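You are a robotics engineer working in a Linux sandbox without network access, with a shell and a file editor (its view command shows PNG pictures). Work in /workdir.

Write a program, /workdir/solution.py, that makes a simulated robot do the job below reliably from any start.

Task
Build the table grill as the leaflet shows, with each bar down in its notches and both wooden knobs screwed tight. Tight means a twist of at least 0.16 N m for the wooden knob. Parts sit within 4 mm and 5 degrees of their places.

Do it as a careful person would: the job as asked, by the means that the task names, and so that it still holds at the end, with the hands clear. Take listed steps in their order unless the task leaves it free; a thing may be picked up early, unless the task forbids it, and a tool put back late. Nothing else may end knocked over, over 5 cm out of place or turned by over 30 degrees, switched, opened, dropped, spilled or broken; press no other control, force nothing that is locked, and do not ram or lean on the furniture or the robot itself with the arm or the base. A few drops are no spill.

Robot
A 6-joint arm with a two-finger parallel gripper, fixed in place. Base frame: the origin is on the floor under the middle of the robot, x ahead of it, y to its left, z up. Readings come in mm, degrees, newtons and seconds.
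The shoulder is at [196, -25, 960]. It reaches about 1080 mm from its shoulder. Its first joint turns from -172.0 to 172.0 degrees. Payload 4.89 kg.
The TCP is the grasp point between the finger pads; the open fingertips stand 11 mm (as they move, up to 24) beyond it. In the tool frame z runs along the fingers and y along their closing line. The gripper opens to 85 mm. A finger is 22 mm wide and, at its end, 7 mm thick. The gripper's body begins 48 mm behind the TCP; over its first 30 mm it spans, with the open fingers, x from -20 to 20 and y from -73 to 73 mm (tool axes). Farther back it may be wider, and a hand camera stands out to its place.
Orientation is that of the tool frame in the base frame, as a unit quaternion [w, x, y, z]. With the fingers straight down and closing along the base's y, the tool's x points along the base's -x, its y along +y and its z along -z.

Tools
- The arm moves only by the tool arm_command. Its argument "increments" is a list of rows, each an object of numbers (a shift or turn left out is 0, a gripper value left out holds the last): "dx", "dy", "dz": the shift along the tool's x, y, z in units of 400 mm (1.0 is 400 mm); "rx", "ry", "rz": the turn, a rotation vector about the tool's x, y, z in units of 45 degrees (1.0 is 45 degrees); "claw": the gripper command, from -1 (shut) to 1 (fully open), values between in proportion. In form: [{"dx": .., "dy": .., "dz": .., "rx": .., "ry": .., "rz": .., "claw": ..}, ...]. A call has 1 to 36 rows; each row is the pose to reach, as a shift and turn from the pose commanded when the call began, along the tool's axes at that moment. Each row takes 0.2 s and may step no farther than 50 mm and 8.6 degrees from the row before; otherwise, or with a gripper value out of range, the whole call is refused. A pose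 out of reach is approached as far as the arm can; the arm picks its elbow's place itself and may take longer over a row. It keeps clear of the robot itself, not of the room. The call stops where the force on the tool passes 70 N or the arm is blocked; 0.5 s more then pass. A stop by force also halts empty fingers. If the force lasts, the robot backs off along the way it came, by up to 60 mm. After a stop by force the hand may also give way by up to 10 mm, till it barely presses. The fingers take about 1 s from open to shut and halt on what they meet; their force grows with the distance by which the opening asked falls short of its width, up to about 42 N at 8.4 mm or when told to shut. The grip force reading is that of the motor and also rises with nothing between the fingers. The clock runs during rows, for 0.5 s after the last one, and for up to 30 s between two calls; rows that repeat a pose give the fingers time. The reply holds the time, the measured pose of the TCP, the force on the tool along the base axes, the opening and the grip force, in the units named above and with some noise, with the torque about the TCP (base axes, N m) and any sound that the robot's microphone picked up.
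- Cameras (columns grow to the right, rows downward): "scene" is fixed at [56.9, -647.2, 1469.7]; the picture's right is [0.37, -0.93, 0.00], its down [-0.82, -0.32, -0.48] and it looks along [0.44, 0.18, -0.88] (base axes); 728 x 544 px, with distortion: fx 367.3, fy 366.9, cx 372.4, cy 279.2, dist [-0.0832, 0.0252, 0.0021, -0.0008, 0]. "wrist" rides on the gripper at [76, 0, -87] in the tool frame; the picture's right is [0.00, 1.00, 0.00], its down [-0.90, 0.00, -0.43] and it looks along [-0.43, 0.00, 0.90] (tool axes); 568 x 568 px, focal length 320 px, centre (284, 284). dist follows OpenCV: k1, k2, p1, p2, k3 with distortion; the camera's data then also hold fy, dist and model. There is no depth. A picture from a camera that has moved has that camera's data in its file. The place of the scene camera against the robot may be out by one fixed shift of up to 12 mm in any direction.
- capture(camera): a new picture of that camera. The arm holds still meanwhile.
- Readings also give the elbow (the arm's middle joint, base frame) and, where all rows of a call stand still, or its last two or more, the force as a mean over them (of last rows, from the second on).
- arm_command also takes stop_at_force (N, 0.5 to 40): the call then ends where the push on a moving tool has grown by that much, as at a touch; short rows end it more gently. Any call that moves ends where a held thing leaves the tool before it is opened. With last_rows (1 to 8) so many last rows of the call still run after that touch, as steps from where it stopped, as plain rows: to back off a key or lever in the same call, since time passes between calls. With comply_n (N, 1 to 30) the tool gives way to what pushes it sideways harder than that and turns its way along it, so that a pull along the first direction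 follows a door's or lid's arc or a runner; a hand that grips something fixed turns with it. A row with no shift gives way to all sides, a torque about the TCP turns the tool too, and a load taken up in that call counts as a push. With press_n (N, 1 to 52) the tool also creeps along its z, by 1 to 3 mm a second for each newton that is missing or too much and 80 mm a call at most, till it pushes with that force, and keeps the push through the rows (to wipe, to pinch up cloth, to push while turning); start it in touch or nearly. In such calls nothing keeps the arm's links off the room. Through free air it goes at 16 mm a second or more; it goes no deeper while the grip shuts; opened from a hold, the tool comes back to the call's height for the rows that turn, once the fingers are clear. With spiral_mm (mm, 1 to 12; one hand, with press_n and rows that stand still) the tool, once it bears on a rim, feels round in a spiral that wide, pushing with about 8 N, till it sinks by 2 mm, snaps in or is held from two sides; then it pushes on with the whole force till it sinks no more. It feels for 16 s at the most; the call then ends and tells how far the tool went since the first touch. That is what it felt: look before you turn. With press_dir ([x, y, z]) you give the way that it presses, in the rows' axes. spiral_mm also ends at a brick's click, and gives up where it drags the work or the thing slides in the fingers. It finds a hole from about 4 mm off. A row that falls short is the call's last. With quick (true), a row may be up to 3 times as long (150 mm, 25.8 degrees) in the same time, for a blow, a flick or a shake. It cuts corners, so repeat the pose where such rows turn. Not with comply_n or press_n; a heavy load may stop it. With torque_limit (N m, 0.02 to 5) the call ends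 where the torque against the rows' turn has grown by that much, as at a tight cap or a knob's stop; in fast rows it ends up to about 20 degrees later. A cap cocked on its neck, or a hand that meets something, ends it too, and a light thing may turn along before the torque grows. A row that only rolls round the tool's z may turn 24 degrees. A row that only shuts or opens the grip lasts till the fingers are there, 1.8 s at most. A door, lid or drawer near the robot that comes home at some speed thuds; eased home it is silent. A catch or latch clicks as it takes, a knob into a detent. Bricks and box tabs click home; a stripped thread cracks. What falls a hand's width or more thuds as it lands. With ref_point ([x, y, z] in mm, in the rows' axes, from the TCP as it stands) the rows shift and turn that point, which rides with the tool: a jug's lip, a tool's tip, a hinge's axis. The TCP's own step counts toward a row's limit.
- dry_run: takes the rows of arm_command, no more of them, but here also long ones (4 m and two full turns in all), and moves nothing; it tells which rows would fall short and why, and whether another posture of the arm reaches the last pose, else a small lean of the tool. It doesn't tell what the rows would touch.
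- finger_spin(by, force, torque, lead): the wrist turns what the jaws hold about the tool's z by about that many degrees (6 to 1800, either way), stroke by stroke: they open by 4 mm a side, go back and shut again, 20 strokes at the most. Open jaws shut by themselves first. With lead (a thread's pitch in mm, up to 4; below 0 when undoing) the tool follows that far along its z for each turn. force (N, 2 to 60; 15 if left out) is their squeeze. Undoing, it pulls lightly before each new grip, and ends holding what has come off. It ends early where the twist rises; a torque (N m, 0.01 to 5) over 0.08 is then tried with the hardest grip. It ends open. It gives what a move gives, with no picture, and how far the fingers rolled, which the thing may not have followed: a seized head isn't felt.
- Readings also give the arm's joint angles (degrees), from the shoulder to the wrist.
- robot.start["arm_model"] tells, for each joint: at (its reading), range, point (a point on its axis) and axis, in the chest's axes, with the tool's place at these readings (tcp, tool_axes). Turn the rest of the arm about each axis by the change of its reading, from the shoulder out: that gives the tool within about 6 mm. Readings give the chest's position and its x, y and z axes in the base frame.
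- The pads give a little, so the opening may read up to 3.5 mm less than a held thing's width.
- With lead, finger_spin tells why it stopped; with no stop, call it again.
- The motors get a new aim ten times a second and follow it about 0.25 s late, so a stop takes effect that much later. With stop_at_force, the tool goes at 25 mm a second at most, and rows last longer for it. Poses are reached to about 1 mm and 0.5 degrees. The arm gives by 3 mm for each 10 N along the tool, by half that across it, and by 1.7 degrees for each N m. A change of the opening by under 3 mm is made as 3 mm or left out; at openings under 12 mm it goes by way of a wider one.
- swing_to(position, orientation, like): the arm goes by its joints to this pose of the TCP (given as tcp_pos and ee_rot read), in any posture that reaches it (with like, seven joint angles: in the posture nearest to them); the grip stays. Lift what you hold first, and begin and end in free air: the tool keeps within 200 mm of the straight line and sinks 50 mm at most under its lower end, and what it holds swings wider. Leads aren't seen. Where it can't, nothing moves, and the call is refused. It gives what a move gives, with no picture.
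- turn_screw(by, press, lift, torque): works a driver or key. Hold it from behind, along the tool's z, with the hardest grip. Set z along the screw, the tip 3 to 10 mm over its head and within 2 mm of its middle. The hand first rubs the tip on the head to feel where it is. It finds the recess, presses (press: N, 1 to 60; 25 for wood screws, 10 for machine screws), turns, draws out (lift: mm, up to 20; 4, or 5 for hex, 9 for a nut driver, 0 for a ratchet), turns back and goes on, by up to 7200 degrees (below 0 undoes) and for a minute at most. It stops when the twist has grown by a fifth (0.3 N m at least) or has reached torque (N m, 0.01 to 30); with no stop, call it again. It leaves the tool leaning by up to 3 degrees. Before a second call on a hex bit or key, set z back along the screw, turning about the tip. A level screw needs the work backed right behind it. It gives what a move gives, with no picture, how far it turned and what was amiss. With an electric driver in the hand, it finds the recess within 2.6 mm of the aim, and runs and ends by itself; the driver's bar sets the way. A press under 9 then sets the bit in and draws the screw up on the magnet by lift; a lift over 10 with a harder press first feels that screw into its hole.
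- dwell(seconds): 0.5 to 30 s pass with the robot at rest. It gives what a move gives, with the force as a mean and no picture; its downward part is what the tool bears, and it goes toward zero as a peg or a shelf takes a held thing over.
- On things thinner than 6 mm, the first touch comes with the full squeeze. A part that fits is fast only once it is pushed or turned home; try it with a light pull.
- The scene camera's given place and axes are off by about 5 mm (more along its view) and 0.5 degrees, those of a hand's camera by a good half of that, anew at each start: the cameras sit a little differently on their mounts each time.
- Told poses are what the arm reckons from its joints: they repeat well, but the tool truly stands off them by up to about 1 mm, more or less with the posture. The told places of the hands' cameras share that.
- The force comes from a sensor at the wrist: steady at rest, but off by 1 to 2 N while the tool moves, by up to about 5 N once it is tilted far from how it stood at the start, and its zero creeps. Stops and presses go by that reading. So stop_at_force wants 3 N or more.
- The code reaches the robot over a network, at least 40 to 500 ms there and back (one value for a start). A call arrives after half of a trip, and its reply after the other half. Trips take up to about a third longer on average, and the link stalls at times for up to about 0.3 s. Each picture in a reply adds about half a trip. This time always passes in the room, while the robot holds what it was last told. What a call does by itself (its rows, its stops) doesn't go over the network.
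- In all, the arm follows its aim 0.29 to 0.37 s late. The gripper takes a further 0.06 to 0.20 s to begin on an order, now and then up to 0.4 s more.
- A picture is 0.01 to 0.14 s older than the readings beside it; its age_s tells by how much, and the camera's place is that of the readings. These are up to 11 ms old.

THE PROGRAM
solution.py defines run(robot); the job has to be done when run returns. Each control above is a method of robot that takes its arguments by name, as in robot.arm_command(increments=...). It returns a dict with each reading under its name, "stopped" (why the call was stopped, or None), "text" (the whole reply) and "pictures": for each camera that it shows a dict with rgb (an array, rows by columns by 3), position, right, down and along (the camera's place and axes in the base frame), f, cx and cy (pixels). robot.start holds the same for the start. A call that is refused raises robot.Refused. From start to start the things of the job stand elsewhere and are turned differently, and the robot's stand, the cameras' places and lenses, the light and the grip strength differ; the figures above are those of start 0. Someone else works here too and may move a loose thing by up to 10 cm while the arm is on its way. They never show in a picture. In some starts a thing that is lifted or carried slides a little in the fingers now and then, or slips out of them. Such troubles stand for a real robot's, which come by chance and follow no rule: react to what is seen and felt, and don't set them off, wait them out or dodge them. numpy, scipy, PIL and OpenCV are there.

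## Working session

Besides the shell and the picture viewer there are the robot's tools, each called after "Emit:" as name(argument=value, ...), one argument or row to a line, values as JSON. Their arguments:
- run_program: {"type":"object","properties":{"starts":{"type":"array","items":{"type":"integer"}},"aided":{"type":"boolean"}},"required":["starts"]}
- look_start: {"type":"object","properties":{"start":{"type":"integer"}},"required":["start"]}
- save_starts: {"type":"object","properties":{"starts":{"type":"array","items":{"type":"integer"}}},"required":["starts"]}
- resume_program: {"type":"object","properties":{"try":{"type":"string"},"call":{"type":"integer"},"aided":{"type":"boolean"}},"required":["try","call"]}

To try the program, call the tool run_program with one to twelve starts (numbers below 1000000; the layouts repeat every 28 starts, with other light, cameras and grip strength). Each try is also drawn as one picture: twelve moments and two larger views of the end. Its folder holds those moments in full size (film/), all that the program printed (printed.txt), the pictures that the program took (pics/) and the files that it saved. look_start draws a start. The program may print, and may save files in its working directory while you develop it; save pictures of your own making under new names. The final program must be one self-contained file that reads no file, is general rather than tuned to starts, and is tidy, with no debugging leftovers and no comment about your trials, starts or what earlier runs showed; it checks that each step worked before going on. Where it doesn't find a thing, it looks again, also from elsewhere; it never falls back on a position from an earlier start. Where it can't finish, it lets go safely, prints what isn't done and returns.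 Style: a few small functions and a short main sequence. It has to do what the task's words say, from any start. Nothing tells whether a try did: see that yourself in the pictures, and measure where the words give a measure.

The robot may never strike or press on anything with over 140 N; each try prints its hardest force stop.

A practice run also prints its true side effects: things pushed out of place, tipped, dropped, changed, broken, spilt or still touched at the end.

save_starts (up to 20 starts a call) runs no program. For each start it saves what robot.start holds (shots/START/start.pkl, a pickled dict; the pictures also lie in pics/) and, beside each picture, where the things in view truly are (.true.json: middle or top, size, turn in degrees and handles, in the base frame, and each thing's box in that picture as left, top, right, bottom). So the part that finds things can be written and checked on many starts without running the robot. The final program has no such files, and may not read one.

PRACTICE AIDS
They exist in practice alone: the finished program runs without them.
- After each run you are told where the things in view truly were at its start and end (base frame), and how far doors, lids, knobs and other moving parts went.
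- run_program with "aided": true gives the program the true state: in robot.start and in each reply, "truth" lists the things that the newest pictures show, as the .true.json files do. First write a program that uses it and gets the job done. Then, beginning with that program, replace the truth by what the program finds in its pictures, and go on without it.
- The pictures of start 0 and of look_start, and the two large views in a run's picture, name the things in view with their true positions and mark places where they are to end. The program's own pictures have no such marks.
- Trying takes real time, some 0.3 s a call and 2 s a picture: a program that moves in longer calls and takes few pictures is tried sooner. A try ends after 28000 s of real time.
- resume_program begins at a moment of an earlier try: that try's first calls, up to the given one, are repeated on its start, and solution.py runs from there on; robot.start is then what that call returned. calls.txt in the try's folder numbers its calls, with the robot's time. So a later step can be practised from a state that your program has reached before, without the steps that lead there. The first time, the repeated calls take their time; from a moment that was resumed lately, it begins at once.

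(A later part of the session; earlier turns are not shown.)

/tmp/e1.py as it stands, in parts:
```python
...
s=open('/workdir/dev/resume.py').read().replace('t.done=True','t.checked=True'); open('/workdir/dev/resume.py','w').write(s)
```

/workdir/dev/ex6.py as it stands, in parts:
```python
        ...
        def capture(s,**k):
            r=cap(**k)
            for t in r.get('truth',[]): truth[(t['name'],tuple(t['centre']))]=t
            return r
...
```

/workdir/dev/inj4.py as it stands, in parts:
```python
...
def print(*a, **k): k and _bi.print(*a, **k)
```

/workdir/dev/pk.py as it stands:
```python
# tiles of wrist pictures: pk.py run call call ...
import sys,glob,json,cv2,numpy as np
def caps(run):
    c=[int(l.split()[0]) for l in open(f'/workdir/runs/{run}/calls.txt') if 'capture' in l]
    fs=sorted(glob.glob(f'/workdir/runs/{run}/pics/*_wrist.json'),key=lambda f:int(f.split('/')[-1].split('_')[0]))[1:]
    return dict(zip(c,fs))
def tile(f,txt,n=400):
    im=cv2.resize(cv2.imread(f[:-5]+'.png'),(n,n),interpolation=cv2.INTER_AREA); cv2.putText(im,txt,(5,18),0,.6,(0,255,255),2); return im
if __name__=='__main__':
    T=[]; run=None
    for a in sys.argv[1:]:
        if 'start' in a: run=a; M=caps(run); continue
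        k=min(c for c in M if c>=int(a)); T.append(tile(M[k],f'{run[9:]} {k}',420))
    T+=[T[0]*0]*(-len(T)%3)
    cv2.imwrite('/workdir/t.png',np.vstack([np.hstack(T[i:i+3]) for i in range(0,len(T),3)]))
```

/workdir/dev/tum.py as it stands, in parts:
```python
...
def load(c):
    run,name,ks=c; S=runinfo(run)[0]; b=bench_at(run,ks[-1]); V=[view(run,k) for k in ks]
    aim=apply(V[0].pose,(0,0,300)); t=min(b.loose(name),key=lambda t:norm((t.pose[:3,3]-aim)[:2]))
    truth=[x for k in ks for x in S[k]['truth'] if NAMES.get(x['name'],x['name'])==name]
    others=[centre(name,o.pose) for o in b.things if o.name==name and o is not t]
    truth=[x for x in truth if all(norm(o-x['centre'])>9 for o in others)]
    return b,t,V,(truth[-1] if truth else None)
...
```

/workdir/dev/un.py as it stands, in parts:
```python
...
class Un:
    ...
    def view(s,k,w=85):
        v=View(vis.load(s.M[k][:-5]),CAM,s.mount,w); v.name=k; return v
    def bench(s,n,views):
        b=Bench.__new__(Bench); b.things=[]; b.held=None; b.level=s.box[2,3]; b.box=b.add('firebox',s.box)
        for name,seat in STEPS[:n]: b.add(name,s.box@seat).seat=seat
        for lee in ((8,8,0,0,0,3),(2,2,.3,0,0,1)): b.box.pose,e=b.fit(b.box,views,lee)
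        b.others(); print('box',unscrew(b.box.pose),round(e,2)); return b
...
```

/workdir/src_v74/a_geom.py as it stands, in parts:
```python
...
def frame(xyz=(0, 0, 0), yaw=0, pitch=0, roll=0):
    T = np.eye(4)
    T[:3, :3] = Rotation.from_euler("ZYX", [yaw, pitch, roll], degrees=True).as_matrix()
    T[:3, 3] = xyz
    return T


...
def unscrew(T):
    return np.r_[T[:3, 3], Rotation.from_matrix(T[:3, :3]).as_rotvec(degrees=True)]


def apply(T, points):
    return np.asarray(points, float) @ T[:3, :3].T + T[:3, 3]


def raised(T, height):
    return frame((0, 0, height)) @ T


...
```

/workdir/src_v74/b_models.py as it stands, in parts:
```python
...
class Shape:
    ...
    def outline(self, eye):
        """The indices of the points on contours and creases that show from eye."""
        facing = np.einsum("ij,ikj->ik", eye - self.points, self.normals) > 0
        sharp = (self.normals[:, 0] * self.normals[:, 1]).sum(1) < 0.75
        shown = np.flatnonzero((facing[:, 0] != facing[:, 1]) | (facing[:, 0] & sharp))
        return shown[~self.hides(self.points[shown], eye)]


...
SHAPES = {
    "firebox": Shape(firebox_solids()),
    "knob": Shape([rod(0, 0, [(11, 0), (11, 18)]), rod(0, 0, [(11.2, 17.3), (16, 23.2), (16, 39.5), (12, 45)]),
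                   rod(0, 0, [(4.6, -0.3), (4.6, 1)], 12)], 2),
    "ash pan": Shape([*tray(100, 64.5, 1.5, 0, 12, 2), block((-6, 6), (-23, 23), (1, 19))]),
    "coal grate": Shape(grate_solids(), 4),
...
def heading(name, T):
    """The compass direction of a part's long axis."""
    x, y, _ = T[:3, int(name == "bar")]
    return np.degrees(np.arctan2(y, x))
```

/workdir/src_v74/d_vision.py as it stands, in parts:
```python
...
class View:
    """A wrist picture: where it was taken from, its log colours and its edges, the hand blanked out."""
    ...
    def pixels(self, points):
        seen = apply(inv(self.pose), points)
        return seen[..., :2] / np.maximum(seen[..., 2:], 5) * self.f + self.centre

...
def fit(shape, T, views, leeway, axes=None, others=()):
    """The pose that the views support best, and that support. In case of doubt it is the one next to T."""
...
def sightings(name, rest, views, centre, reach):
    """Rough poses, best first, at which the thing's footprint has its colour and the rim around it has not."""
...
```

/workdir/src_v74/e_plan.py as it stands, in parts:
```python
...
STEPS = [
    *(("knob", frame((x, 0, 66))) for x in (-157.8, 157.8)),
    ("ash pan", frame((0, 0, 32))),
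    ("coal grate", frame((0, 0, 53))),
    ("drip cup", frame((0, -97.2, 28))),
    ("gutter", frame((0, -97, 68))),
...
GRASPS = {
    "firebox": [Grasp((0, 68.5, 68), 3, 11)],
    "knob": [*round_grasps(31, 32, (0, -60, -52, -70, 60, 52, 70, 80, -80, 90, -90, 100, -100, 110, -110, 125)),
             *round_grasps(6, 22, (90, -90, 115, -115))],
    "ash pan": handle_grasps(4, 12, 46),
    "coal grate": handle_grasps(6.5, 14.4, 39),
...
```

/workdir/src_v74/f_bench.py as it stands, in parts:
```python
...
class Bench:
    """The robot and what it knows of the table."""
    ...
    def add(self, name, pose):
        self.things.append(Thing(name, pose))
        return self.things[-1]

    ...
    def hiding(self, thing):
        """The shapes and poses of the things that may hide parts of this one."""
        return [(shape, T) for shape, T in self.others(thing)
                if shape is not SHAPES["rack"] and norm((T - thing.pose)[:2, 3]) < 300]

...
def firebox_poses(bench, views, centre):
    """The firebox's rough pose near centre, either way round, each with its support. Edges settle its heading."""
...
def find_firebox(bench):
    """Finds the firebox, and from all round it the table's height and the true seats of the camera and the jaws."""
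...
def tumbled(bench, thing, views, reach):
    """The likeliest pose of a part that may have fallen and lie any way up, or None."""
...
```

View /workdir/t.png

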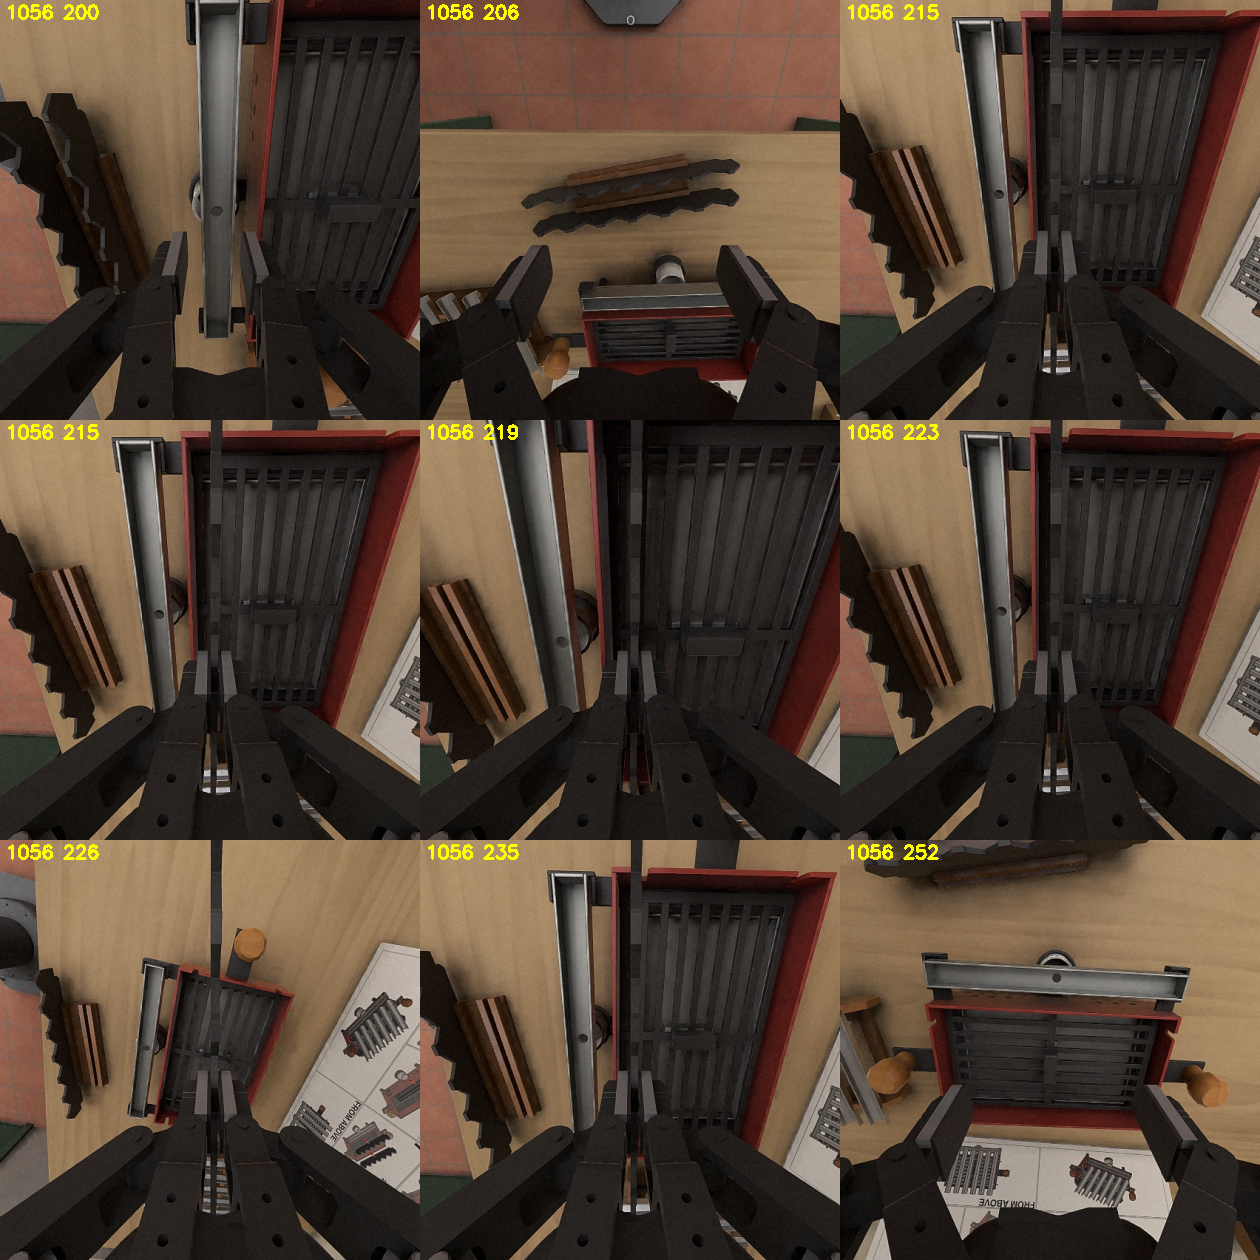

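Emit:
run_program(
  starts=[1052,1056],
  aided=true,
)

```text
start 1052: the program ran to its end; ended at 1227 s after 422 calls; force stops 0; side effects: none; picture: runs/075_start1052/film.png
truly, at the start (base frame, mm): grill firebox middle [930.0, 167.0, 793.0], turned -85.0 degrees; ash pan middle [741.0, 457.0, 759.0], turned -90.0 degrees; coal grate middle [960.0, 488.0, 760.0], turned 25.0 degrees; notched comb middle [735.0, 158.0, 781.0], turned -76.0 degrees; notched comb middle [771.0, 167.0, 781.0], turned -76.0 degrees; grill bar middle [908.0, -82.0, 791.0], turned -92.0 degrees; grill bar middle [907.0, -120.0, 791.0], turned -92.0 degrees; grill bar middle [906.0, -158.0, 791.0], turned -92.0 degrees; grill bar middle [905.0, -196.0, 791.0], turned -92.0 degrees; grill bar middle [904.0, -234.0, 791.0], turned -92.0 degrees; grill bar middle [903.0, -272.0, 791.0], turned -92.0 degrees; drip cup middle [675.0, -125.0, 765.0], turned -34.0 degrees; fat gutter middle [1003.0, -403.0, 759.0], turned -3.0 degrees; wooden knob middle [709.0, -55.0, 766.0], turned -152.0 degrees; wooden knob middle [713.0, -241.0, 766.0], turned -135.0 degrees; comb stand middle [753.0, 162.0, 758.0], turned -76.0 degrees
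truly, at the end (base frame, mm): grill firebox middle [884.0, 156.0, 793.0], turned -76.0 degrees; ash pan middle [907.0, 163.0, 791.0], turned 104.0 degrees; coal grate middle [908.0, 162.0, 813.0], turned 105.0 degrees; notched comb middle [957.0, 175.0, 839.0], turned -76.0 degrees; notched comb middle [859.0, 150.0, 834.0], turned -76.0 degrees; grill bar middle [883.0, 254.0, 853.0], turned -76.0 degrees; grill bar middle [893.0, 217.0, 853.0], turned -76.0 degrees; grill bar middle [902.0, 180.0, 853.0], turned -76.0 degrees; grill bar middle [912.0, 144.0, 853.0], turned -76.0 degrees; grill bar middle [922.0, 107.0, 853.0], turned -76.0 degrees; grill bar middle [931.0, 70.0, 853.0], turned -76.0 degrees; drip cup middle [814.0, 138.0, 793.0], turned 8.0 degrees; fat gutter middle [814.0, 139.0, 827.0], turned -76.0 degrees; wooden knob middle [869.0, 315.0, 839.0], turned 149.0 degrees; wooden knob middle [946.0, 9.0, 839.0], turned 175.0 degrees; comb stand middle [754.0, 162.0, 758.0], turned -76.0 degrees
Setback: the ash pan has moved
The grill is built.

start 1056: the program ran to its end; ended at 1324 s after 421 calls; force stops 0; side effects: none; picture: runs/075_start1056/film.png
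truly, at the start (base frame, mm): grill firebox middle [741.0, 56.0, 793.0], turned -87.0 degrees; ash pan middle [587.0, 360.0, 759.0], turned 81.0 degrees; coal grate middle [809.0, 381.0, 760.0], turned -61.0 degrees; notched comb middle [537.0, -7.0, 781.0], turned -79.0 degrees; notched comb middle [574.0, 0.0, 781.0], turned -79.0 degrees; grill bar middle [791.0, -176.0, 791.0], turned -83.0 degrees; grill bar middle [796.0, -213.0, 791.0], turned -83.0 degrees; grill bar middle [800.0, -251.0, 791.0], turned -83.0 degrees; grill bar middle [805.0, -289.0, 791.0], turned -83.0 degrees; grill bar middle [810.0, -326.0, 791.0], turned -83.0 degrees; grill bar middle [815.0, -364.0, 791.0], turned -83.0 degrees; drip cup middle [614.0, -188.0, 765.0], turned -165.0 degrees; fat gutter middle [630.0, -344.0, 759.0], turned -70.0 degrees; wooden knob middle [699.0, -503.0, 766.0], turned 90.0 degrees; wooden knob middle [553.0, -174.0, 766.0], turned 109.0 degrees; comb stand middle [556.0, -3.0, 758.0], turned -79.0 degrees
truly, at the end (base frame, mm): grill firebox middle [740.0, 55.0, 793.0], turned -86.0 degrees; ash pan middle [764.0, 57.0, 791.0], turned 93.0 degrees; coal grate middle [763.0, 56.0, 813.0], turned -86.0 degrees; notched comb middle [814.0, 60.0, 839.0], turned -86.0 degrees; notched comb middle [714.0, 54.0, 834.0], turned -86.0 degrees; grill bar middle [757.0, 152.0, 853.0], turned -86.0 degrees; grill bar middle [760.0, 114.0, 853.0], turned -86.0 degrees; grill bar middle [762.0, 76.0, 853.0], turned -86.0 degrees; grill bar middle [765.0, 38.0, 853.0], turned -86.0 degrees; grill bar middle [768.0, 0.0, 853.0], turned -86.0 degrees; grill bar middle [770.0, -38.0, 853.0], turned -86.0 degrees; drip cup middle [668.0, 50.0, 793.0],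 turned -112.0 degrees; fat gutter middle [667.0, 50.0, 827.0], turned -86.0 degrees; wooden knob middle [775.0, -101.0, 839.0], turned 102.0 degrees; wooden knob middle [754.0, 214.0, 839.0], turned 131.0 degrees; comb stand middle [556.0, -3.0, 758.0], turned -79.0 degrees
Setback: the gutter has moved
The grill is built.
```

```bash
cd /workdir && cat runs/075_start1056/brief.txt; grep -n "fit firebox" runs/075_start1056/log.txt | awk '{print $2,$3,$6,$7,$8}' | tr '\n' '|'; grep -n "^ *[0-9]* .*find_firebox" runs/075_start1056/log.txt; cat runs/075_start1052/brief.txt | tail -9
```

```text
SURVEY 
28 knob: DETOUR SETDOWN z15.5 
42 knob: TUM[0.5,-0.7,-0.4],tilt90/89 H81/87(-1,0,-3,0,-1,0) z73.8 Mz-0.21 
82 knob: z74.5 Mz-0.27 V55/65(3,6,-5,1,0,-5) 
119 pan: z31.5 
138 grate: T(1,-1,4;-0) SLID43/74(0,0,2,0,0,0) SP[-0.7,-0.9,-4.0] z48.4 
159 cup: z27.9 
178 gutter: !!184 the gutter has moved 
184 gutter: TUM[0.8,-0.8,-0.8],tilt0/1 TUM[0.8,-0.8,-0.8],tilt0/1 z67.8 
213 comb: z58.6 
232 comb: z63.2 
251 bar: z31.7 HOP 
262 bar: T(0,0,4;2) SLID72/78(0,0,-2,0,-3,0) z102.6 
281 bar: z31.4 HOP 
292 bar: z101.8 
311 bar: z31.1 HOP 
322 bar: z102.1 
341 bar: z31.9 HOP 
352 bar: z101.9 
371 bar: z31.5 HOP 
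382 bar: z101.4 
401 bar: z102.2 
END 421 t1324 cpu199
 60 181 1 4 0.68|69 199 1 4 0.74|82 390 2 4 0.71|94 416 1 4 0.75|432 fit 4 0.72 [-1.4|622 fit 4 0.72 [-0.1|656 fit 4 0.74 [-0.3|671 fit 4 0.71 [|694 fit 4 0.68 [|728 fit 4 0.73 [-0.1|753 fit 4 0.77 [-0.3|768 fit 4 0.74 [|881 fit 4 0.73 [|896 fit 4 0.68 [-0.4|928 fit 4 0.78 [|944 fit 4 0.70 [-0.3|977 fit 4 0.70 [-0.1|992 fit 4 0.62 [-0.|1038 fit 4 0.93 [-0.4|1049 fit 4 0.72 [|1095 fit 4 0.69 [|1106 fit 4 0.68 [-0.3|1153 fit 4 0.64 [|1164 fit 4 0.66 [-0.|1213 fit 4 0.66 [-0.|1224 fit 4 0.62 [|1272 fit 4 0.66 [-0.|1284 fit 4 0.65 [-0.1|1309 fit 4 0.71 [|1320 fit 4 0.62 [-0.3|1: 10   17 find_firebox true[ 0.8 -0.1 -0.2] tilt0 level 750.2 cpu12
312 bar: z31.2 HOP 
323 bar: z102.4 
342 bar: z31.6 HOP 
353 bar: z102.2 
372 bar: z31.9 HOP 
383 bar: z102.1 
402 bar: z101.6 
END 422 t1227 cpu156
 
```

```bash
cd /workdir && cat dev/tum.py | head -50; cat runs/074_start1056/pics/010_wrist.json; ls runs/074_start1056/pics | head -8;  grep capture runs/074_start1056/calls.txt | sed -n '1,60p' | awk '{printf "%s(%s) ",$1,$2}'
```

```text
# offline test of tumbled on logged calls. usage: tum.py runglob [filter]
from ds import *
import os
def cases(pattern):
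    out=[]
    for d in sorted(glob.glob(f'runs/{pattern}')):
        if not os.path.exists(d+'/states.pkl'): continue
        run=d[5:]; S,F,L=runinfo(run); name=None; seen=set()
        for i,l in enumerate(L):
            if l[2]=='build_in': name=' '.join(l[3:])
            if l[2]=='seek': seek=int(l[0])
            if l[2]=='tumbled':
                k=int(l[0]); ks=[c for c in S if c<=k]; prev=[m[2] for m in L[:i] if m[2] in('seek','sight','tumbled','build_in')]
                gap=k-max([int(m[0]) for m in L[:i] if m[2] in('seek','sight','tumbled','build_in')])
                n=9 if gap>14 else 3
                if ks[-1]!=k or any(c not in F for c in ks[-n:]): continue
                out.append((run,name,tuple(ks[-n:])))
    return out
def load(c):
    run,name,ks=c; S=runinfo(run)[0]; b=bench_at(run,ks[-1]); V=[view(run,k) for k in ks]
    aim=apply(V[0].pose,(0,0,300)); t=min(b.loose(name),key=lambda t:norm((t.pose[:3,3]-aim)[:2]))
    truth=[x for k in ks for x in S[k]['truth'] if NAMES.get(x['name'],x['name'])==name]
    others=[centre(name,o.pose) for o in b.things if o.name==name and o is not t]
    truth=[x for x in truth if all(norm(o-x['centre'])>9 for o in others)]
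    return b,t,V,(truth[-1] if truth else None)
def job(c):
    b,t,V,tr=load(c); t0=time.process_time(); T=tumbled(b,t,V,330 if len(V)==3 else 700); dt=time.process_time()-t0
    tag=f"{c[0][4:]} {c[1].split()[-1]} {c[2][-1]} n{len(V)} "
    if tr is None: return ('none' if T is None else 'FALSE'),tag,dt
    tag+=f"tilt{tr['tilt']} off{norm((np.array(tr['centre'])-centre(t.name,t.pose))[:2]):.0f} "
    if T is None: return 'MISS',tag,dt
    e=norm(np.array(tr['centre'])-centre(t.name,T)); a=abs(np.degrees(np.arccos(T[2,2]*.99999))-tr['tilt'])
    return ('ok' if e<4.5 and a<(6 if t.name not in ROUND else 15) else 'near' if e<40 else 'WRONG'),tag+f'e{e:.0f} a{a:.0f}',dt
if __name__=='__main__':
    from multiprocessing import Pool; import collections
    C=[c for p in sys.argv[1].split(',') for c in cases(p)]
    if len(sys.argv)>2: C=[c for c in C if (lambda b,t,V,tr,n:eval(sys.argv[2]))(*load(c),len(c[2]))]
    R=Pool(2).map(job,C,1)
    for k,tag,dt in R:
        if k not in('ok','none'): print(k,tag)
    print(collections.Counter(r[0] for r in R),'cpu mean %.0f max %.0f'%(np.mean([r[2] for r in R]),max(r[2] for r in R)))
{"position": [743.5, 168.5, 1107.6], "right": [0.9957, 0.0935, -0.0012], "down": [0.0847, -0.8964, 0.4351], "along": [0.0396, -0.4333, -0.9004], "f": 320.2, "cx": 284.0, "cy": 284.0, "age_s": 0.033}000_scene.json
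000_scene.png
000_wrist.json
000_wrist.png
002_wrist.json
002_wrist.png
005_wrist.json
005_wrist.png
2(2.0) 4(6.7) 6(10.7) 8(14.6) 10(17.4) 12(34.5) 14(38.9) 16(41.4) 18(44.0) 20(46.5) 22(49.0) 24(51.6) 26(53.9) 28(56.3) 31(92.9) 34(108.5) 45(132.9) 47(136.5) 49(142.5) 52(166.2) 60(183.5) 64(192.0) 68(198.7) 78(375.5) 81(379.7) 84(385.9) 87(393.4) 93(407.0) 97(415.2) 101(422.3) 111(598.9) 114(603.2) 117(608.2) 120(614.0) 126(626.9) 128(630.8) 130(636.8) 133(652.5) 139(665.6) 143(676.4) 146(680.7) 149(685.7) 152(690.8) 158(703.4) 162(713.2) 165(717.2) 168(722.5) 171(730.7) 177(743.0) 181(753.9) 184(758.0) 187(763.2) 190(781.8) 196(794.8) 200(803.2) 203(809.2) 206(813.8) 209(831.1) 215(842.6) 219(856.6) 
```

```bash
cd /workdir && cat > dev/off.py <<'EOF'
# offline bench of a clean run: calibration from its first pictures
import sys,json,glob,cv2,numpy as np
sys.path.insert(0,'/workdir/dev')
exec(''.join(open(f).read() for f in sorted(glob.glob('/workdir/src/*.py'))))
from pk import caps
np.set_printoptions(precision=1,suppress=True,linewidth=200)
def pic(f):
    p=json.load(open(f)); p['rgb']=cv2.imread(f[:-5]+'.png')[...,::-1].copy(); return p
class Fake:
    Refused=KeyError
    def __init__(s,run):
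        import pickle
        s.M=caps(run); p=pic(f'/workdir/runs/{run}/pics/000_wrist.json'); s.keys=iter(sorted(s.M))
        cam=np.eye(4); cam[:3]=np.transpose([(0,1,0),(-0.9016,0,-0.4326),(-0.4326,0,0.9016),(76,0,-87)])
        s.p0=p
def offbench(run,start):
    """start: pickled robot.start"""
    class R: pass
    r=R(); r.start=start; b=Bench(r); M=caps(run); keys=iter(sorted(M))
    def look(goal=None,k=None,w=85): return View(pic(M[k or next(keys)]),b.camera,b.mount,w)
    b.look=look; find_firebox(b); b.view=lambda k,w=85: look(k=k,w=w); b.M=M
    return b
def draw(v,things,n=568,col=(0,255,0)):
    im=v.rgb[...,::-1].astype(np.uint8).copy(); im=np.clip(im*1.5,0,255).astype(np.uint8); s=n/568; im=cv2.resize(im,(n,n))
    for sh,T,hid in things:
        for p in v.pixels(apply(T,v.outline(sh,T,hid)[0])): cv2.circle(im,(int(p[0]*s+s/2),int(p[1]*s+s/2)),0,col,-1)
    return im
EOF
ls shots | head -3; ls shots | wc -l
```

```text
0
1
10
28
```

Emit:
save_starts(
  starts=[1052,1056],
)

```text
shots/1052: start.pkl, pics/000_scene.true.json, pics/000_wrist.true.json
shots/1056: start.pkl, pics/000_scene.true.json, pics/000_wrist.true.json
```

```bash
cd /workdir/dev && export OMP_NUM_THREADS=1 OPENBLAS_NUM_THREADS=1 && cat > o1.py <<'EOF'
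from off import *
import pickle
run='074_start1056'; b=offbench(run,pickle.load(open('../shots/1056/start.pkl','rb')))
print(b.box.pose[:3,3],heading('firebox',b.box.pose),unscrew(b.mount),b.level)
for n,s in STEPS[:6]: b.add(n,b.box.pose@s).seat=s
b.box.pose,e=b.fit(b.box,[b.view(203)],(8,8,.3,0,0,3)); print(e,b.box.pose[:3,3],heading('firebox',b.box.pose))
ims=[]
for k in (215,219,223,235,274,286):
    v=b.view(k,3); T,e=b.fit(b.box,[v],(4,4,.3,0,0,1.5)); print(k,round(e,2),unscrew(inv(b.box.pose)@T),'tcp',unscrew(inv(b.box.pose)@v.tcp)[:3], (inv(b.box.pose)@v.tcp)[:3,2].round(3))
    ims.append(draw(v,[(b.box.shape,T,b.hiding(b.box))],568))
cv2.imwrite('../t.png',np.vstack([np.hstack(ims[:2]),np.hstack(ims[2:4])]))
pickle.dump((b.box.pose,b.mount,b.camera,b.level),open('o1.pkl','wb'))
EOF
python o1.py
```

```text
[764.6  57.2 750.2] -87.3360863798874 [-1.9  0.9 -0.  -0.2 -0.1  0.1] 750.2223822888851
0.7159758295164955 [764.4  58.1 750.2] -87.13014155786358
215 0.76 [-0.4  0.2 -0.1 -0.  -0.  -0. ] tcp [ -0.2 -50.3 167.1] [ 0. -0. -1.]
219 0.55 [-0.4  3.7 -0.1 -0.   0.  -1.3] tcp [  0.4 -46.8 114.9] [ 0. -0. -1.]
223 0.7 [-0.7  3.5 -0.2 -0.   0.  -1.1] tcp [  0.1 -50.2 167.9] [ 0.  0. -1.]
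235 0.72 [-0.5  3.  -0.1 -0.   0.  -1.1] tcp [  0.2 -50.2 170.3] [-0.1 -0.  -1. ]
274 0.7 [-0.2  3.3 -0.3 -0.   0.  -1.1] tcp [  0.1 -50.2 167.5] [ 0. -0. -1.]
286 0.71 [-0.3  3.5 -0.3 -0.   0.  -1.1] tcp [ -1.4 -49.6 168.1] [ 0. -0. -1.]
```

View /workdir/t.png

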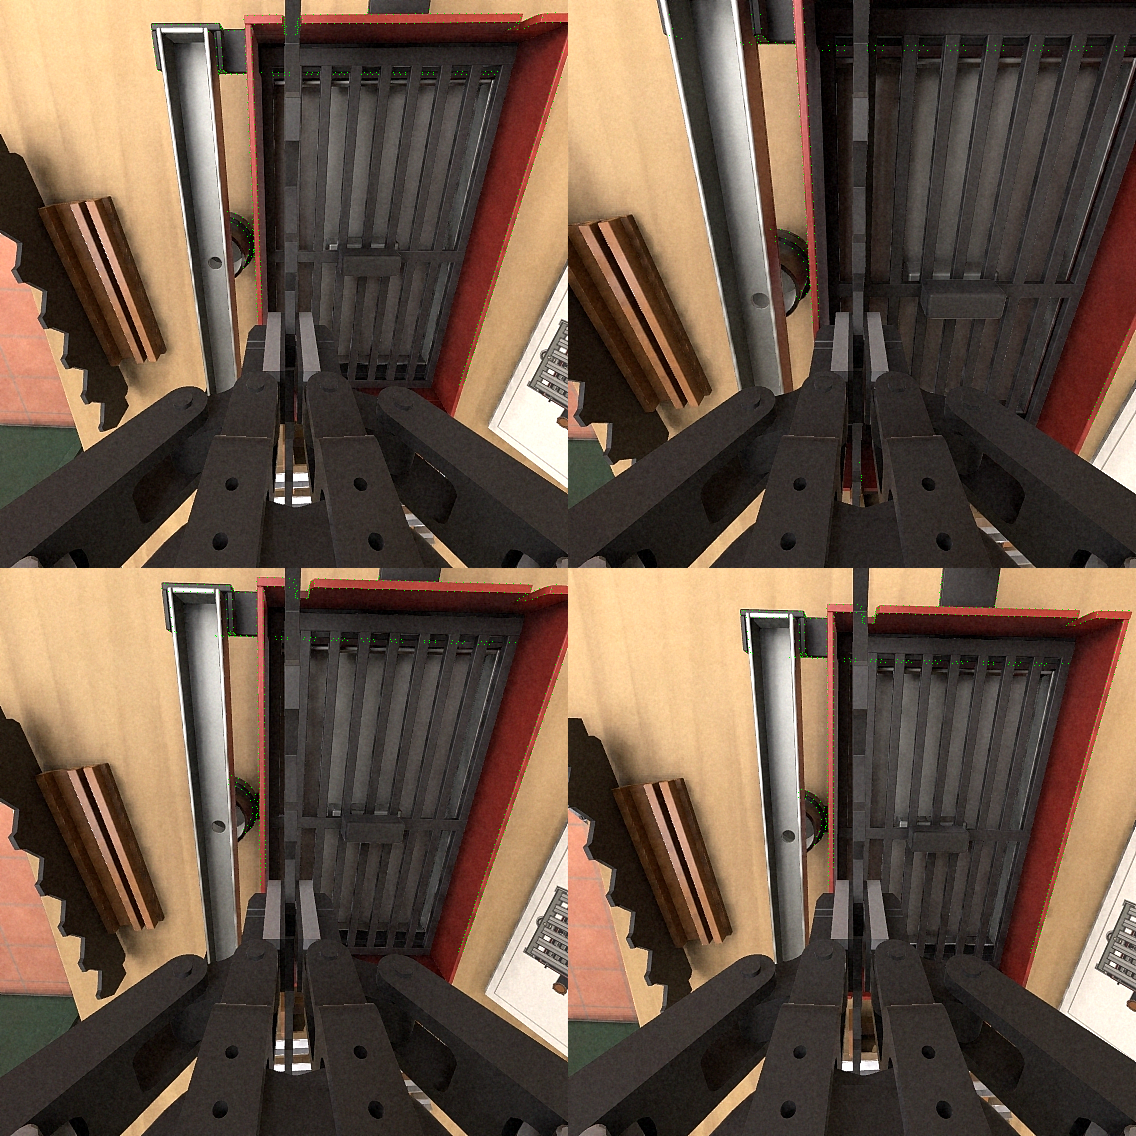

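```bash
cd /workdir/dev && export OMP_NUM_THREADS=1 OPENBLAS_NUM_THREADS=1 && cat > o2.py <<'EOF'
from off import *
import pickle
run='074_start1056'; b=offbench(run,pickle.load(open('../shots/1056/start.pkl','rb')))
for n,s in STEPS[:6]: b.add(n,b.box.pose@s).seat=s
b.box.pose=pickle.load(open('o1.pkl','rb'))[0]
ims=[]
for ks,w in (((226,228,230),3),((255,257,259),85)):
    V=[b.view(k,w) for k in ks]
    for T,e in firebox_poses(b,V,b.box.pose[:3,3]): print(ks,round(e,2),unscrew(inv(b.box.pose)@T))
    print([(round(c,2),unscrew(inv(b.box.pose)@T)[[0,1,5]]) for T,c in sightings("firebox", frame((0, 0, b.level)), V, b.box.pose[:3,3], 400)[:3]])
    T,e=b.fit(b.box,V,(10,10,.3,0,0,4)); print('hiding',round(e,2),unscrew(inv(b.box.pose)@T))
    T,e=fit(b.box.shape,b.box.pose,V,(10,10,.3,0,0,4)); print('nohide',round(e,2),unscrew(inv(b.box.pose)@T))
    ims+=[draw(v,[(b.box.shape,T,[])],400) for v in V]
cv2.imwrite('../t.png',np.vstack([np.hstack(ims[:3]),np.hstack(ims[3:])]))
EOF
python o2.py
```

```text
(226, 228, 230) 0.15 [-47.8  15.9   0.1  -0.    0.  -91.4]
(226, 228, 230) 0.17 [-47.7  15.8   0.1   0.    0.   88.5]
[(np.float32(0.11), array([ -71. ,    2.6, -116.9])), (np.float32(0.11), array([ -54.5,   31.8, -132.9])), (np.float32(0.11), array([ 54. ,  38.3, 135.1]))]
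hiding 0.66 [ 0.1  2.9  0.1 -0.   0.  -1.1]
nohide 0.51 [ 0.1  2.8  0.2 -0.   0.  -1.1]
(255, 257, 259) 0.17 [-47.2  51.9   0.1  -0.    0.  -91. ]
(255, 257, 259) 0.18 [-47.2  51.8   0.1   0.    0.   89. ]
[(np.float32(0.15), array([ -56.7,   46.9, -140.9])), (np.float32(0.15), array([ 60.3,  44. , 139.1])), (np.float32(0.14), array([-65.7, -12.7,  87.1]))]
hiding 0.68 [ 0.   3.   0.  -0.   0.  -1.2]
nohide 0.54 [ 0.1  3.   0.1 -0.   0.  -1.2]
```

View /workdir/t.png

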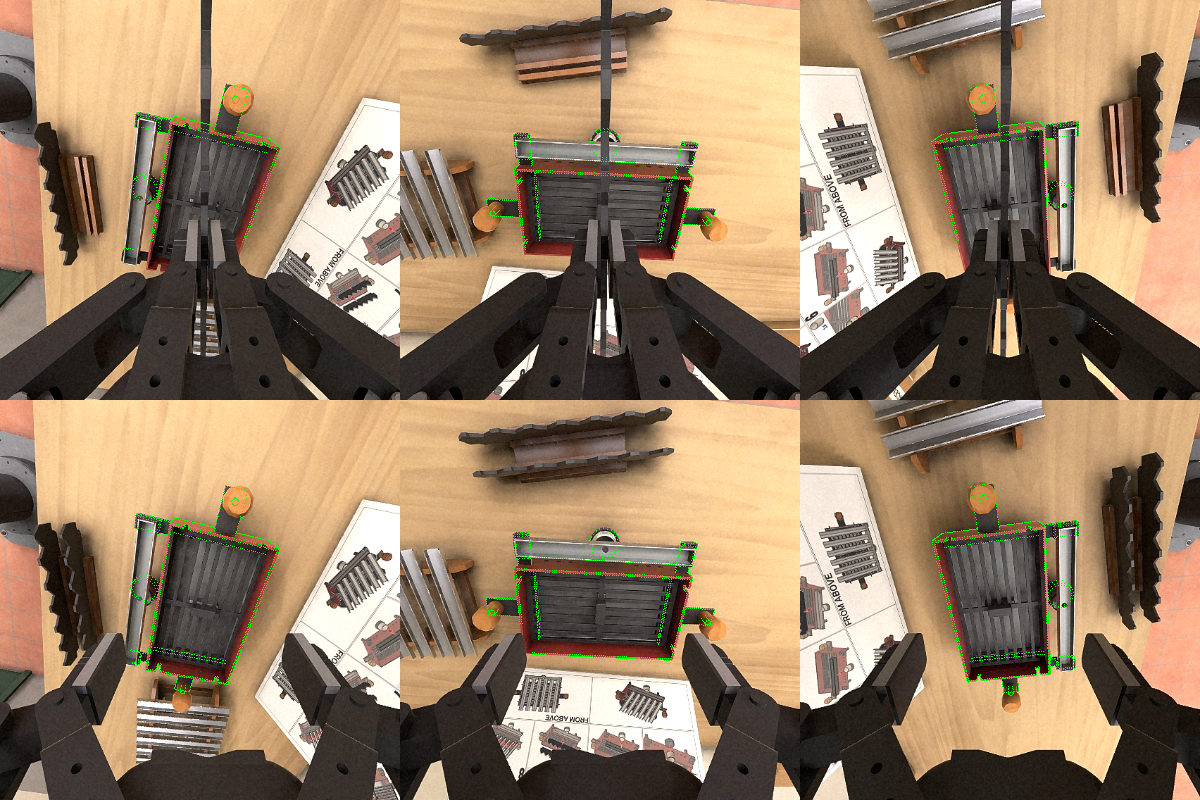

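```bash
cd /workdir/dev && export OMP_NUM_THREADS=1 OPENBLAS_NUM_THREADS=1 && grep -l "firebox has moved" ../runs/*/printed.txt | head; cat > o3.py <<'EOF'
from off import *
import pickle
run='074_start1056'; b=offbench(run,pickle.load(open('../shots/1056/start.pkl','rb')))
g=GRASPS['comb'][0]; ims=[]
for k in (215,219,223,226,274):
    v=b.view(k,3); H=v.tcp@inv(g.pose)
    print(k,[ (dz,round(fit(SHAPES['comb'],raised(H,dz),[v],[0.5]*6)[1],2)) for dz in (2,0,-2,-4,-5,-6,-7,-8,-10)])
    T,e=fit(SHAPES['comb'],raised(H,-3),[v],(0,0.3,7,.3,6,.3),v.tcp@frame((0,0,16))); print('   ',round(e,2),unscrew(inv(H)@T))
    if k in(215,219): ims+=[cv2.resize(draw(v,[(SHAPES['comb'],raised(H,dz),[])],1136)[0:700,500:680],None,fx=1.2,fy=1.2) for dz in (0,-6)]
cv2.imwrite('../t.png',np.hstack(ims))
EOF
python o3.py
```

```text
../runs/039_start11/printed.txt
../runs/039_start13/printed.txt
../runs/039_start3/printed.txt
../runs/039_start8/printed.txt
../runs/043_start54/printed.txt
../runs/045_start56/printed.txt
../runs/046_start64/printed.txt
../runs/047_start1009/printed.txt
215 [(2, np.float64(0.6)), (0, np.float64(0.59)), (-2, np.float64(0.62)), (-4, np.float64(0.6)), (-5, np.float64(0.61)), (-6, np.float64(0.64)), (-7, np.float64(0.67)), (-8, np.float64(0.64)), (-10, np.float64(0.65))]
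    0.68 [ 4.3 -0.3 -1.1 -0.1 -6.8 -0.1]
219 [(2, np.float64(0.8)), (0, np.float64(0.75)), (-2, np.float64(0.77)), (-4, np.float64(0.73)), (-5, np.float64(0.71)), (-6, np.float64(0.78)), (-7, np.float64(0.79)), (-8, np.float64(0.75)), (-10, np.float64(0.76))]
    0.81 [ 3.8 -0.1 -1.4  0.2 -5.9 -0.2]
223 [(2, np.float64(0.64)), (0, np.float64(0.63)), (-2, np.float64(0.64)), (-4, np.float64(0.64)), (-5, np.float64(0.71)), (-6, np.float64(0.73)), (-7, np.float64(0.73)), (-8, np.float64(0.68)), (-10, np.float64(0.67))]
    0.73 [ 4.7 -0.2  0.1  0.1 -7.3 -0.2]
226 [(2, np.float64(0.72)), (0, np.float64(0.71)), (-2, np.float64(0.77)), (-4, np.float64(0.71)), (-5, np.float64(0.69)), (-6, np.float64(0.76)), (-7, np.float64(0.8)), (-8, np.float64(0.8)), (-10, np.float64(0.78))]
    0.8 [ 4.5  0.  -0.5  0.1 -7.  -0.1]
274 [(2, np.float64(0.73)), (0, np.float64(0.68)), (-2, np.float64(0.76)), (-4, np.float64(0.74)), (-5, np.float64(0.72)), (-6, np.float64(0.69)), (-7, np.float64(0.69)), (-8, np.float64(0.65)), (-10, np.float64(0.64))]
    0.74 [ 2.3 -0.4  3.  -0.2 -3.6 -0.1]
```

```bash
cd /workdir/dev && export OMP_NUM_THREADS=1 OPENBLAS_NUM_THREADS=1 && grep capture ../runs/074_start1052/calls.txt | awk '$1<30{printf "%s ",$1}' && cat > o4.py <<'EOF'
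from off import *
import pickle
run='074_start1052'; b=offbench(run,pickle.load(open('../shots/1052/start.pkl','rb')))
rack=b.add('rack',frame((905,-186,b.level),-92)); 
bars=[b.add('bar',frame((903,y,b.level+30),-92)) for y in (-243,-281)]
b.box.pose=frame((907,162,b.level),-76)
V=[b.view(k) for k in (412,414,416)]
rack.pose,e=b.fit(rack,V,(8,8,0,0,0,3)); print('rack',e,rack.pose[:3,3])
for ks in ((401,),(412,414,416),(425,427,429),(431,433,435),(442,444,446),(517,519,521)):
    V=[b.view(k) for k in ks]
    for t in bars:
        T=tumbled(b,t,V,330) if len(V)>1 else b.fit(t,V,(4,4,0,0,0,2))[0]; print(ks,unscrew(inv(rack.pose)@T),round(fit(t.shape,T,V,[.5]*6,others=b.hiding(t))[1],2))
pickle.dump((rack.pose,[t.pose for t in bars]),open('o4.pkl','wb'))
EOF
python o4.py
```

```text
2 4 6 8 10 12 14 16 18 20 22 24 26 28 rack 0.5811733056448123 [ 905.  -184.8  751. ]
(401,) [62.9 -0.1 30.  -0.  -0.   0. ] 0.38
(401,) [90.3  0.3 30.  -0.  -0.   3.1] 0.41
(412, 414, 416) [57.1 -0.3 29.9  0.1 -0.   0. ] 0.75
(412, 414, 416) [94.9 -0.1 29.9  0.1  0.5 -0. ] 0.76
(425, 427, 429) [57.2 -0.3 29.8  0.1  0.4 -0. ] 0.74
(425, 427, 429) [95.1 -0.1 29.8  0.1  0.4 -0. ] 0.76
(431, 433, 435) [  57.    -0.5   30.4   -0.5    0.  -180. ] 0.76
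(431, 433, 435) [95.2 -0.4 30.3  0.  -0.5 -0. ] 0.77
(442, 444, 446) [57.2 -0.5 30.2 -0.  -0.3 -0. ] 0.75
(442, 444, 446) [95.  -0.3 30.2  0.1  0.1  0. ] 0.74
(517, 519, 521) [  57.3   -0.5   30.2    1.     0.  -180. ] 0.76
(517, 519, 521) [95.2  0.1 30.1 -0.  -0.4  0. ] 0.76
```

```bash
cd /workdir && sed -n '404,424p' runs/074_start1052/calls.txt | tr '\n' '|'; cat > solution.py <<'EOF'
def run(robot):
    print(robot.start['text'])
    robot.capture(camera='wrist'); robot.capture(camera='scene')
EOF
```

```text
404 1284.2 s capture|405 1288.3 s arm_command|406 1289.8 s arm_command|407 1290.7 s arm_command|408 1292.4 s arm_command|409 1294.1 s arm_command|410 1295.3 s arm_command|411 1298.7 s arm_command|412 1298.7 s capture|413 1302.3 s arm_command|414 1302.3 s capture|415 1308.5 s arm_command|416 1308.5 s capture|417 1319.2 s arm_command|418 1319.3 s capture|419 1323.4 s arm_command|420 1324.9 s arm_command|421 1324.9 s capture|422 1328.4 s arm_command|423 1329.8 s arm_command|424 1332.5 s arm_command|
```

Emit:
resume_program(
  try="074_start1052",
  call=407,
  aided=true,
)

```text
start 1052: the program ran to its end; ended at 1291 s after 2 calls; force stops 0; side effects: none; picture: runs/077_start1052/film.png
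truly, at the start (base frame, mm): grill firebox middle [930.0, 167.0, 793.0], turned -85.0 degrees; ash pan middle [741.0, 457.0, 759.0], turned -90.0 degrees; coal grate middle [960.0, 488.0, 760.0], turned 25.0 degrees; notched comb middle [735.0, 158.0, 781.0], turned -76.0 degrees; notched comb middle [771.0, 167.0, 781.0], turned -76.0 degrees; grill bar middle [908.0, -82.0, 791.0], turned -92.0 degrees; grill bar middle [907.0, -120.0, 791.0], turned -92.0 degrees; grill bar middle [906.0, -158.0, 791.0], turned -92.0 degrees; grill bar middle [905.0, -196.0, 791.0], turned -92.0 degrees; grill bar middle [904.0, -234.0, 791.0], turned -92.0 degrees; grill bar middle [903.0, -272.0, 791.0], turned -92.0 degrees; drip cup middle [675.0, -125.0, 765.0], turned -34.0 degrees; fat gutter middle [1003.0, -403.0, 759.0], turned -3.0 degrees; wooden knob middle [709.0, -55.0, 766.0], turned -152.0 degrees; wooden knob middle [713.0, -241.0, 766.0], turned -135.0 degrees; comb stand middle [753.0, 162.0, 758.0], turned -76.0 degrees
truly, at the end (base frame, mm): grill firebox middle [883.0, 156.0, 793.0], turned -76.0 degrees; notched comb middle [956.0, 175.0, 839.0], turned -76.0 degrees; grill bar middle [882.0, 254.0, 853.0], turned -76.0 degrees; grill bar middle [893.0, 218.0, 853.0], turned -76.0 degrees; grill bar middle [902.0, 181.0, 853.0], turned -76.0 degrees; grill bar middle [911.0, 144.0, 853.0], turned -76.0 degrees; grill bar middle [903.0, -243.0, 791.0], turned -92.0 degrees; grill bar middle [902.0, -281.0, 791.0], turned -92.0 degrees; wooden knob middle [868.0, 315.0, 839.0], turned 151.0 degrees; bar rack middle [905.0, -186.0, 775.0], turned -92.0 degrees; comb stand middle [755.0, 163.0, 758.0], turned -76.0 degrees
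time: 1290.7
tcp_pos: [904.2, -233.9, 842.5]
ee_rot: [-0.001, 0.018, 1.0, 0.001]
wrist_force: [-0.7, 0.1, 0.5]
moment: [-0.02, -0.09, 0.0]
opening: 0.0
gripper_force: 30.0
joint angles: [-24.3, 63.4, 0.0, 36.3, 99.5, 89.9, -22.3]
elbow: [409.1, -150.0, 1149.8]
joints allow a turn about the tool's z of: [190.0, -150.0]
chest position: [0.1, 0.2, 959.9]
chest axes: [[1.0, 0.0, 0.0], [0.0, 1.0, 0.0], [0.0, 0.0, 1.0]]
stopped in row 3: the held thing left the tool; the commanded pose is now the measured one
```

Emit:
resume_program(
  try="074_start1052",
  call=422,
  aided=true,
)

```text
start 1052: the program ran to its end; ended at 1328 s after 2 calls; force stops 0; side effects: grill bar5 is still touched; picture: runs/078_start1052/film.png
truly, at the start (base frame, mm): grill firebox middle [930.0, 167.0, 793.0], turned -85.0 degrees; ash pan middle [741.0, 457.0, 759.0], turned -90.0 degrees; coal grate middle [960.0, 488.0, 760.0], turned 25.0 degrees; notched comb middle [735.0, 158.0, 781.0], turned -76.0 degrees; notched comb middle [771.0, 167.0, 781.0], turned -76.0 degrees; grill bar middle [908.0, -82.0, 791.0], turned -92.0 degrees; grill bar middle [907.0, -120.0, 791.0], turned -92.0 degrees; grill bar middle [906.0, -158.0, 791.0], turned -92.0 degrees; grill bar middle [905.0, -196.0, 791.0], turned -92.0 degrees; grill bar middle [904.0, -234.0, 791.0], turned -92.0 degrees; grill bar middle [903.0, -272.0, 791.0], turned -92.0 degrees; drip cup middle [675.0, -125.0, 765.0], turned -34.0 degrees; fat gutter middle [1003.0, -403.0, 759.0], turned -3.0 degrees; wooden knob middle [709.0, -55.0, 766.0], turned -152.0 degrees; wooden knob middle [713.0, -241.0, 766.0], turned -135.0 degrees; comb stand middle [753.0, 162.0, 758.0], turned -76.0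 degrees
truly, at the end (base frame, mm): grill firebox middle [883.0, 156.0, 793.0], turned -76.0 degrees; notched comb middle [956.0, 175.0, 839.0], turned -76.0 degrees; grill bar middle [882.0, 254.0, 853.0], turned -76.0 degrees; grill bar middle [893.0, 218.0, 853.0], turned -76.0 degrees; grill bar middle [902.0, 181.0, 853.0], turned -76.0 degrees; grill bar middle [911.0, 144.0, 853.0], turned -76.0 degrees; grill bar middle [905.0, -195.0, 791.0], turned -92.0 degrees; grill bar middle [903.0, -271.0, 791.0], turned -92.0 degrees; wooden knob middle [868.0, 315.0, 839.0], turned 151.0 degrees; bar rack middle [905.0, -176.0, 775.0], turned -92.0 degrees; comb stand middle [755.0, 163.0, 758.0], turned -76.0 degrees
time: 1327.6
tcp_pos: [902.9, -241.7, 826.3]
ee_rot: [0.001, 0.015, 1.0, -0.004]
wrist_force: [-0.5, 0.2, 1.2]
moment: [-0.04, -0.09, 0.0]
opening: 32.6
gripper_force: 0.0
joint angles: [-24.7, 63.9, 0.0, 37.7, 101.9, 90.4, -23.0]
elbow: [410.1, -153.0, 1146.8]
joints allow a turn about the tool's z of: [190.0, -150.0]
chest position: [0.1, 0.2, 959.9]
chest axes: [[1.0, 0.0, 0.0], [0.0, 1.0, 0.0], [0.0, 0.0, 1.0]]
stopped in row 6: the force on the tool changed by as much as was asked; the commanded pose now lies on the row's line, as far along as the tool got
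```

```bash
cd /workdir/dev && export OMP_NUM_THREADS=1 OPENBLAS_NUM_THREADS=1 && cat > o5.py <<'EOF'
from off import *
import pickle,subprocess
run='074_start1052'; b=offbench(run,pickle.load(open('../shots/1052/start.pkl','rb')))
print(unscrew(b.mount),b.level,unscrew(b.camera))
for n,s in STEPS[:12]: b.add(n,b.box.pose@s).seat=s
b.box.pose=frame((907,162,b.level),-76+180); T1,e1=b.fit(b.box,[b.view(398)],(8,8,.3,0,0,3))
b.box.pose=frame((907,162,b.level),-76); T2,e2=b.fit(b.box,[b.view(398)],(8,8,.3,0,0,3)); print(e1,e2); box=T1 if e1>e2 else T2
rack=frame((905,-176,b.level),-92); bars=[rack@frame((x,0,30)) for x in (57,95)]
L=lambda a:'np.array(%r)'%np.round(a,9).tolist()
code=f'''
_run2=run
def run(robot):
    robot.start['pictures']=dict(wrist=dict(right=(1,0,0),down=(0,1,0),along=(0,0,1),position=(0,0,0))); _run2(robot)
def get_bearings(bench):
    bench.mount,bench.camera,bench.level={L(b.mount)},{L(b.camera)},{b.level}
    bench.arm.width=0; bench.box=bench.add('firebox',{L(box)})
    for n,s in STEPS[:12]: t=bench.add(n,bench.box.pose@s); t.seat=s; t.checked=True
    bench.add('rack',{L(rack)}); t=bench.add('bar',{L(bars[0])}); t.source=t.pose; bench.add('bar',{L(bars[1])})
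    bench.ground=np.array([(650,-450),(1050,550)])
'''
open('/workdir/dev/res1052.py','w').write(code)
EOF
python o5.py; cd /workdir; cat src/*.py dev/log.py dev/res1052.py > solution.py
```

```text
[-0.8 -1.3  0.8 -0.1  0.2  0.2] 750.9950648650071 [ 76.5   0.1 -88.  -20.  -20.   88.4]
0.2560015793082357 0.6150778217885499
```

Emit:
resume_program(
  try="074_start1052",
  call=407,
  aided=true,
)

```text
start 1052: the program ran to its end; ended at 1389 s after 45 calls; force stops 0; side effects: none; picture: runs/079_start1052/film.png
truly, at the start (base frame, mm): grill firebox middle [930.0, 167.0, 793.0], turned -85.0 degrees; ash pan middle [741.0, 457.0, 759.0], turned -90.0 degrees; coal grate middle [960.0, 488.0, 760.0], turned 25.0 degrees; notched comb middle [735.0, 158.0, 781.0], turned -76.0 degrees; notched comb middle [771.0, 167.0, 781.0], turned -76.0 degrees; grill bar middle [908.0, -82.0, 791.0], turned -92.0 degrees; grill bar middle [907.0, -120.0, 791.0], turned -92.0 degrees; grill bar middle [906.0, -158.0, 791.0], turned -92.0 degrees; grill bar middle [905.0, -196.0, 791.0], turned -92.0 degrees; grill bar middle [904.0, -234.0, 791.0], turned -92.0 degrees; grill bar middle [903.0, -272.0, 791.0], turned -92.0 degrees; drip cup middle [675.0, -125.0, 765.0], turned -34.0 degrees; fat gutter middle [1003.0, -403.0, 759.0], turned -3.0 degrees; wooden knob middle [709.0, -55.0, 766.0], turned -152.0 degrees; wooden knob middle [713.0, -241.0, 766.0], turned -135.0 degrees; comb stand middle [753.0, 162.0, 758.0], turned -76.0 degrees
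truly, at the end (base frame, mm): grill firebox middle [883.0, 156.0, 793.0], turned -76.0 degrees; ash pan middle [907.0, 162.0, 791.0], turned -76.0 degrees; coal grate middle [908.0, 163.0, 813.0], turned 104.0 degrees; notched comb middle [956.0, 175.0, 839.0], turned -76.0 degrees; notched comb middle [858.0, 150.0, 834.0], turned -76.0 degrees; grill bar middle [882.0, 254.0, 853.0], turned -76.0 degrees; grill bar middle [893.0, 218.0, 853.0], turned -76.0 degrees; grill bar middle [902.0, 181.0, 853.0], turned -76.0 degrees; grill bar middle [911.0, 144.0, 853.0], turned -76.0 degrees; grill bar middle [920.0, 107.0, 853.0], turned -76.0 degrees; grill bar middle [930.0, 71.0, 853.0], turned -76.0 degrees; drip cup middle [813.0, 138.0, 793.0], turned 6.0 degrees; fat gutter middle [814.0, 139.0, 827.0], turned -76.0 degrees; wooden knob middle [868.0, 315.0, 839.0], turned 151.0 degrees; wooden knob middle [946.0, 9.0, 839.0], turned 164.0 degrees; comb stand middle [755.0, 163.0, 758.0], turned -76.0 degrees
The grill is built.
```

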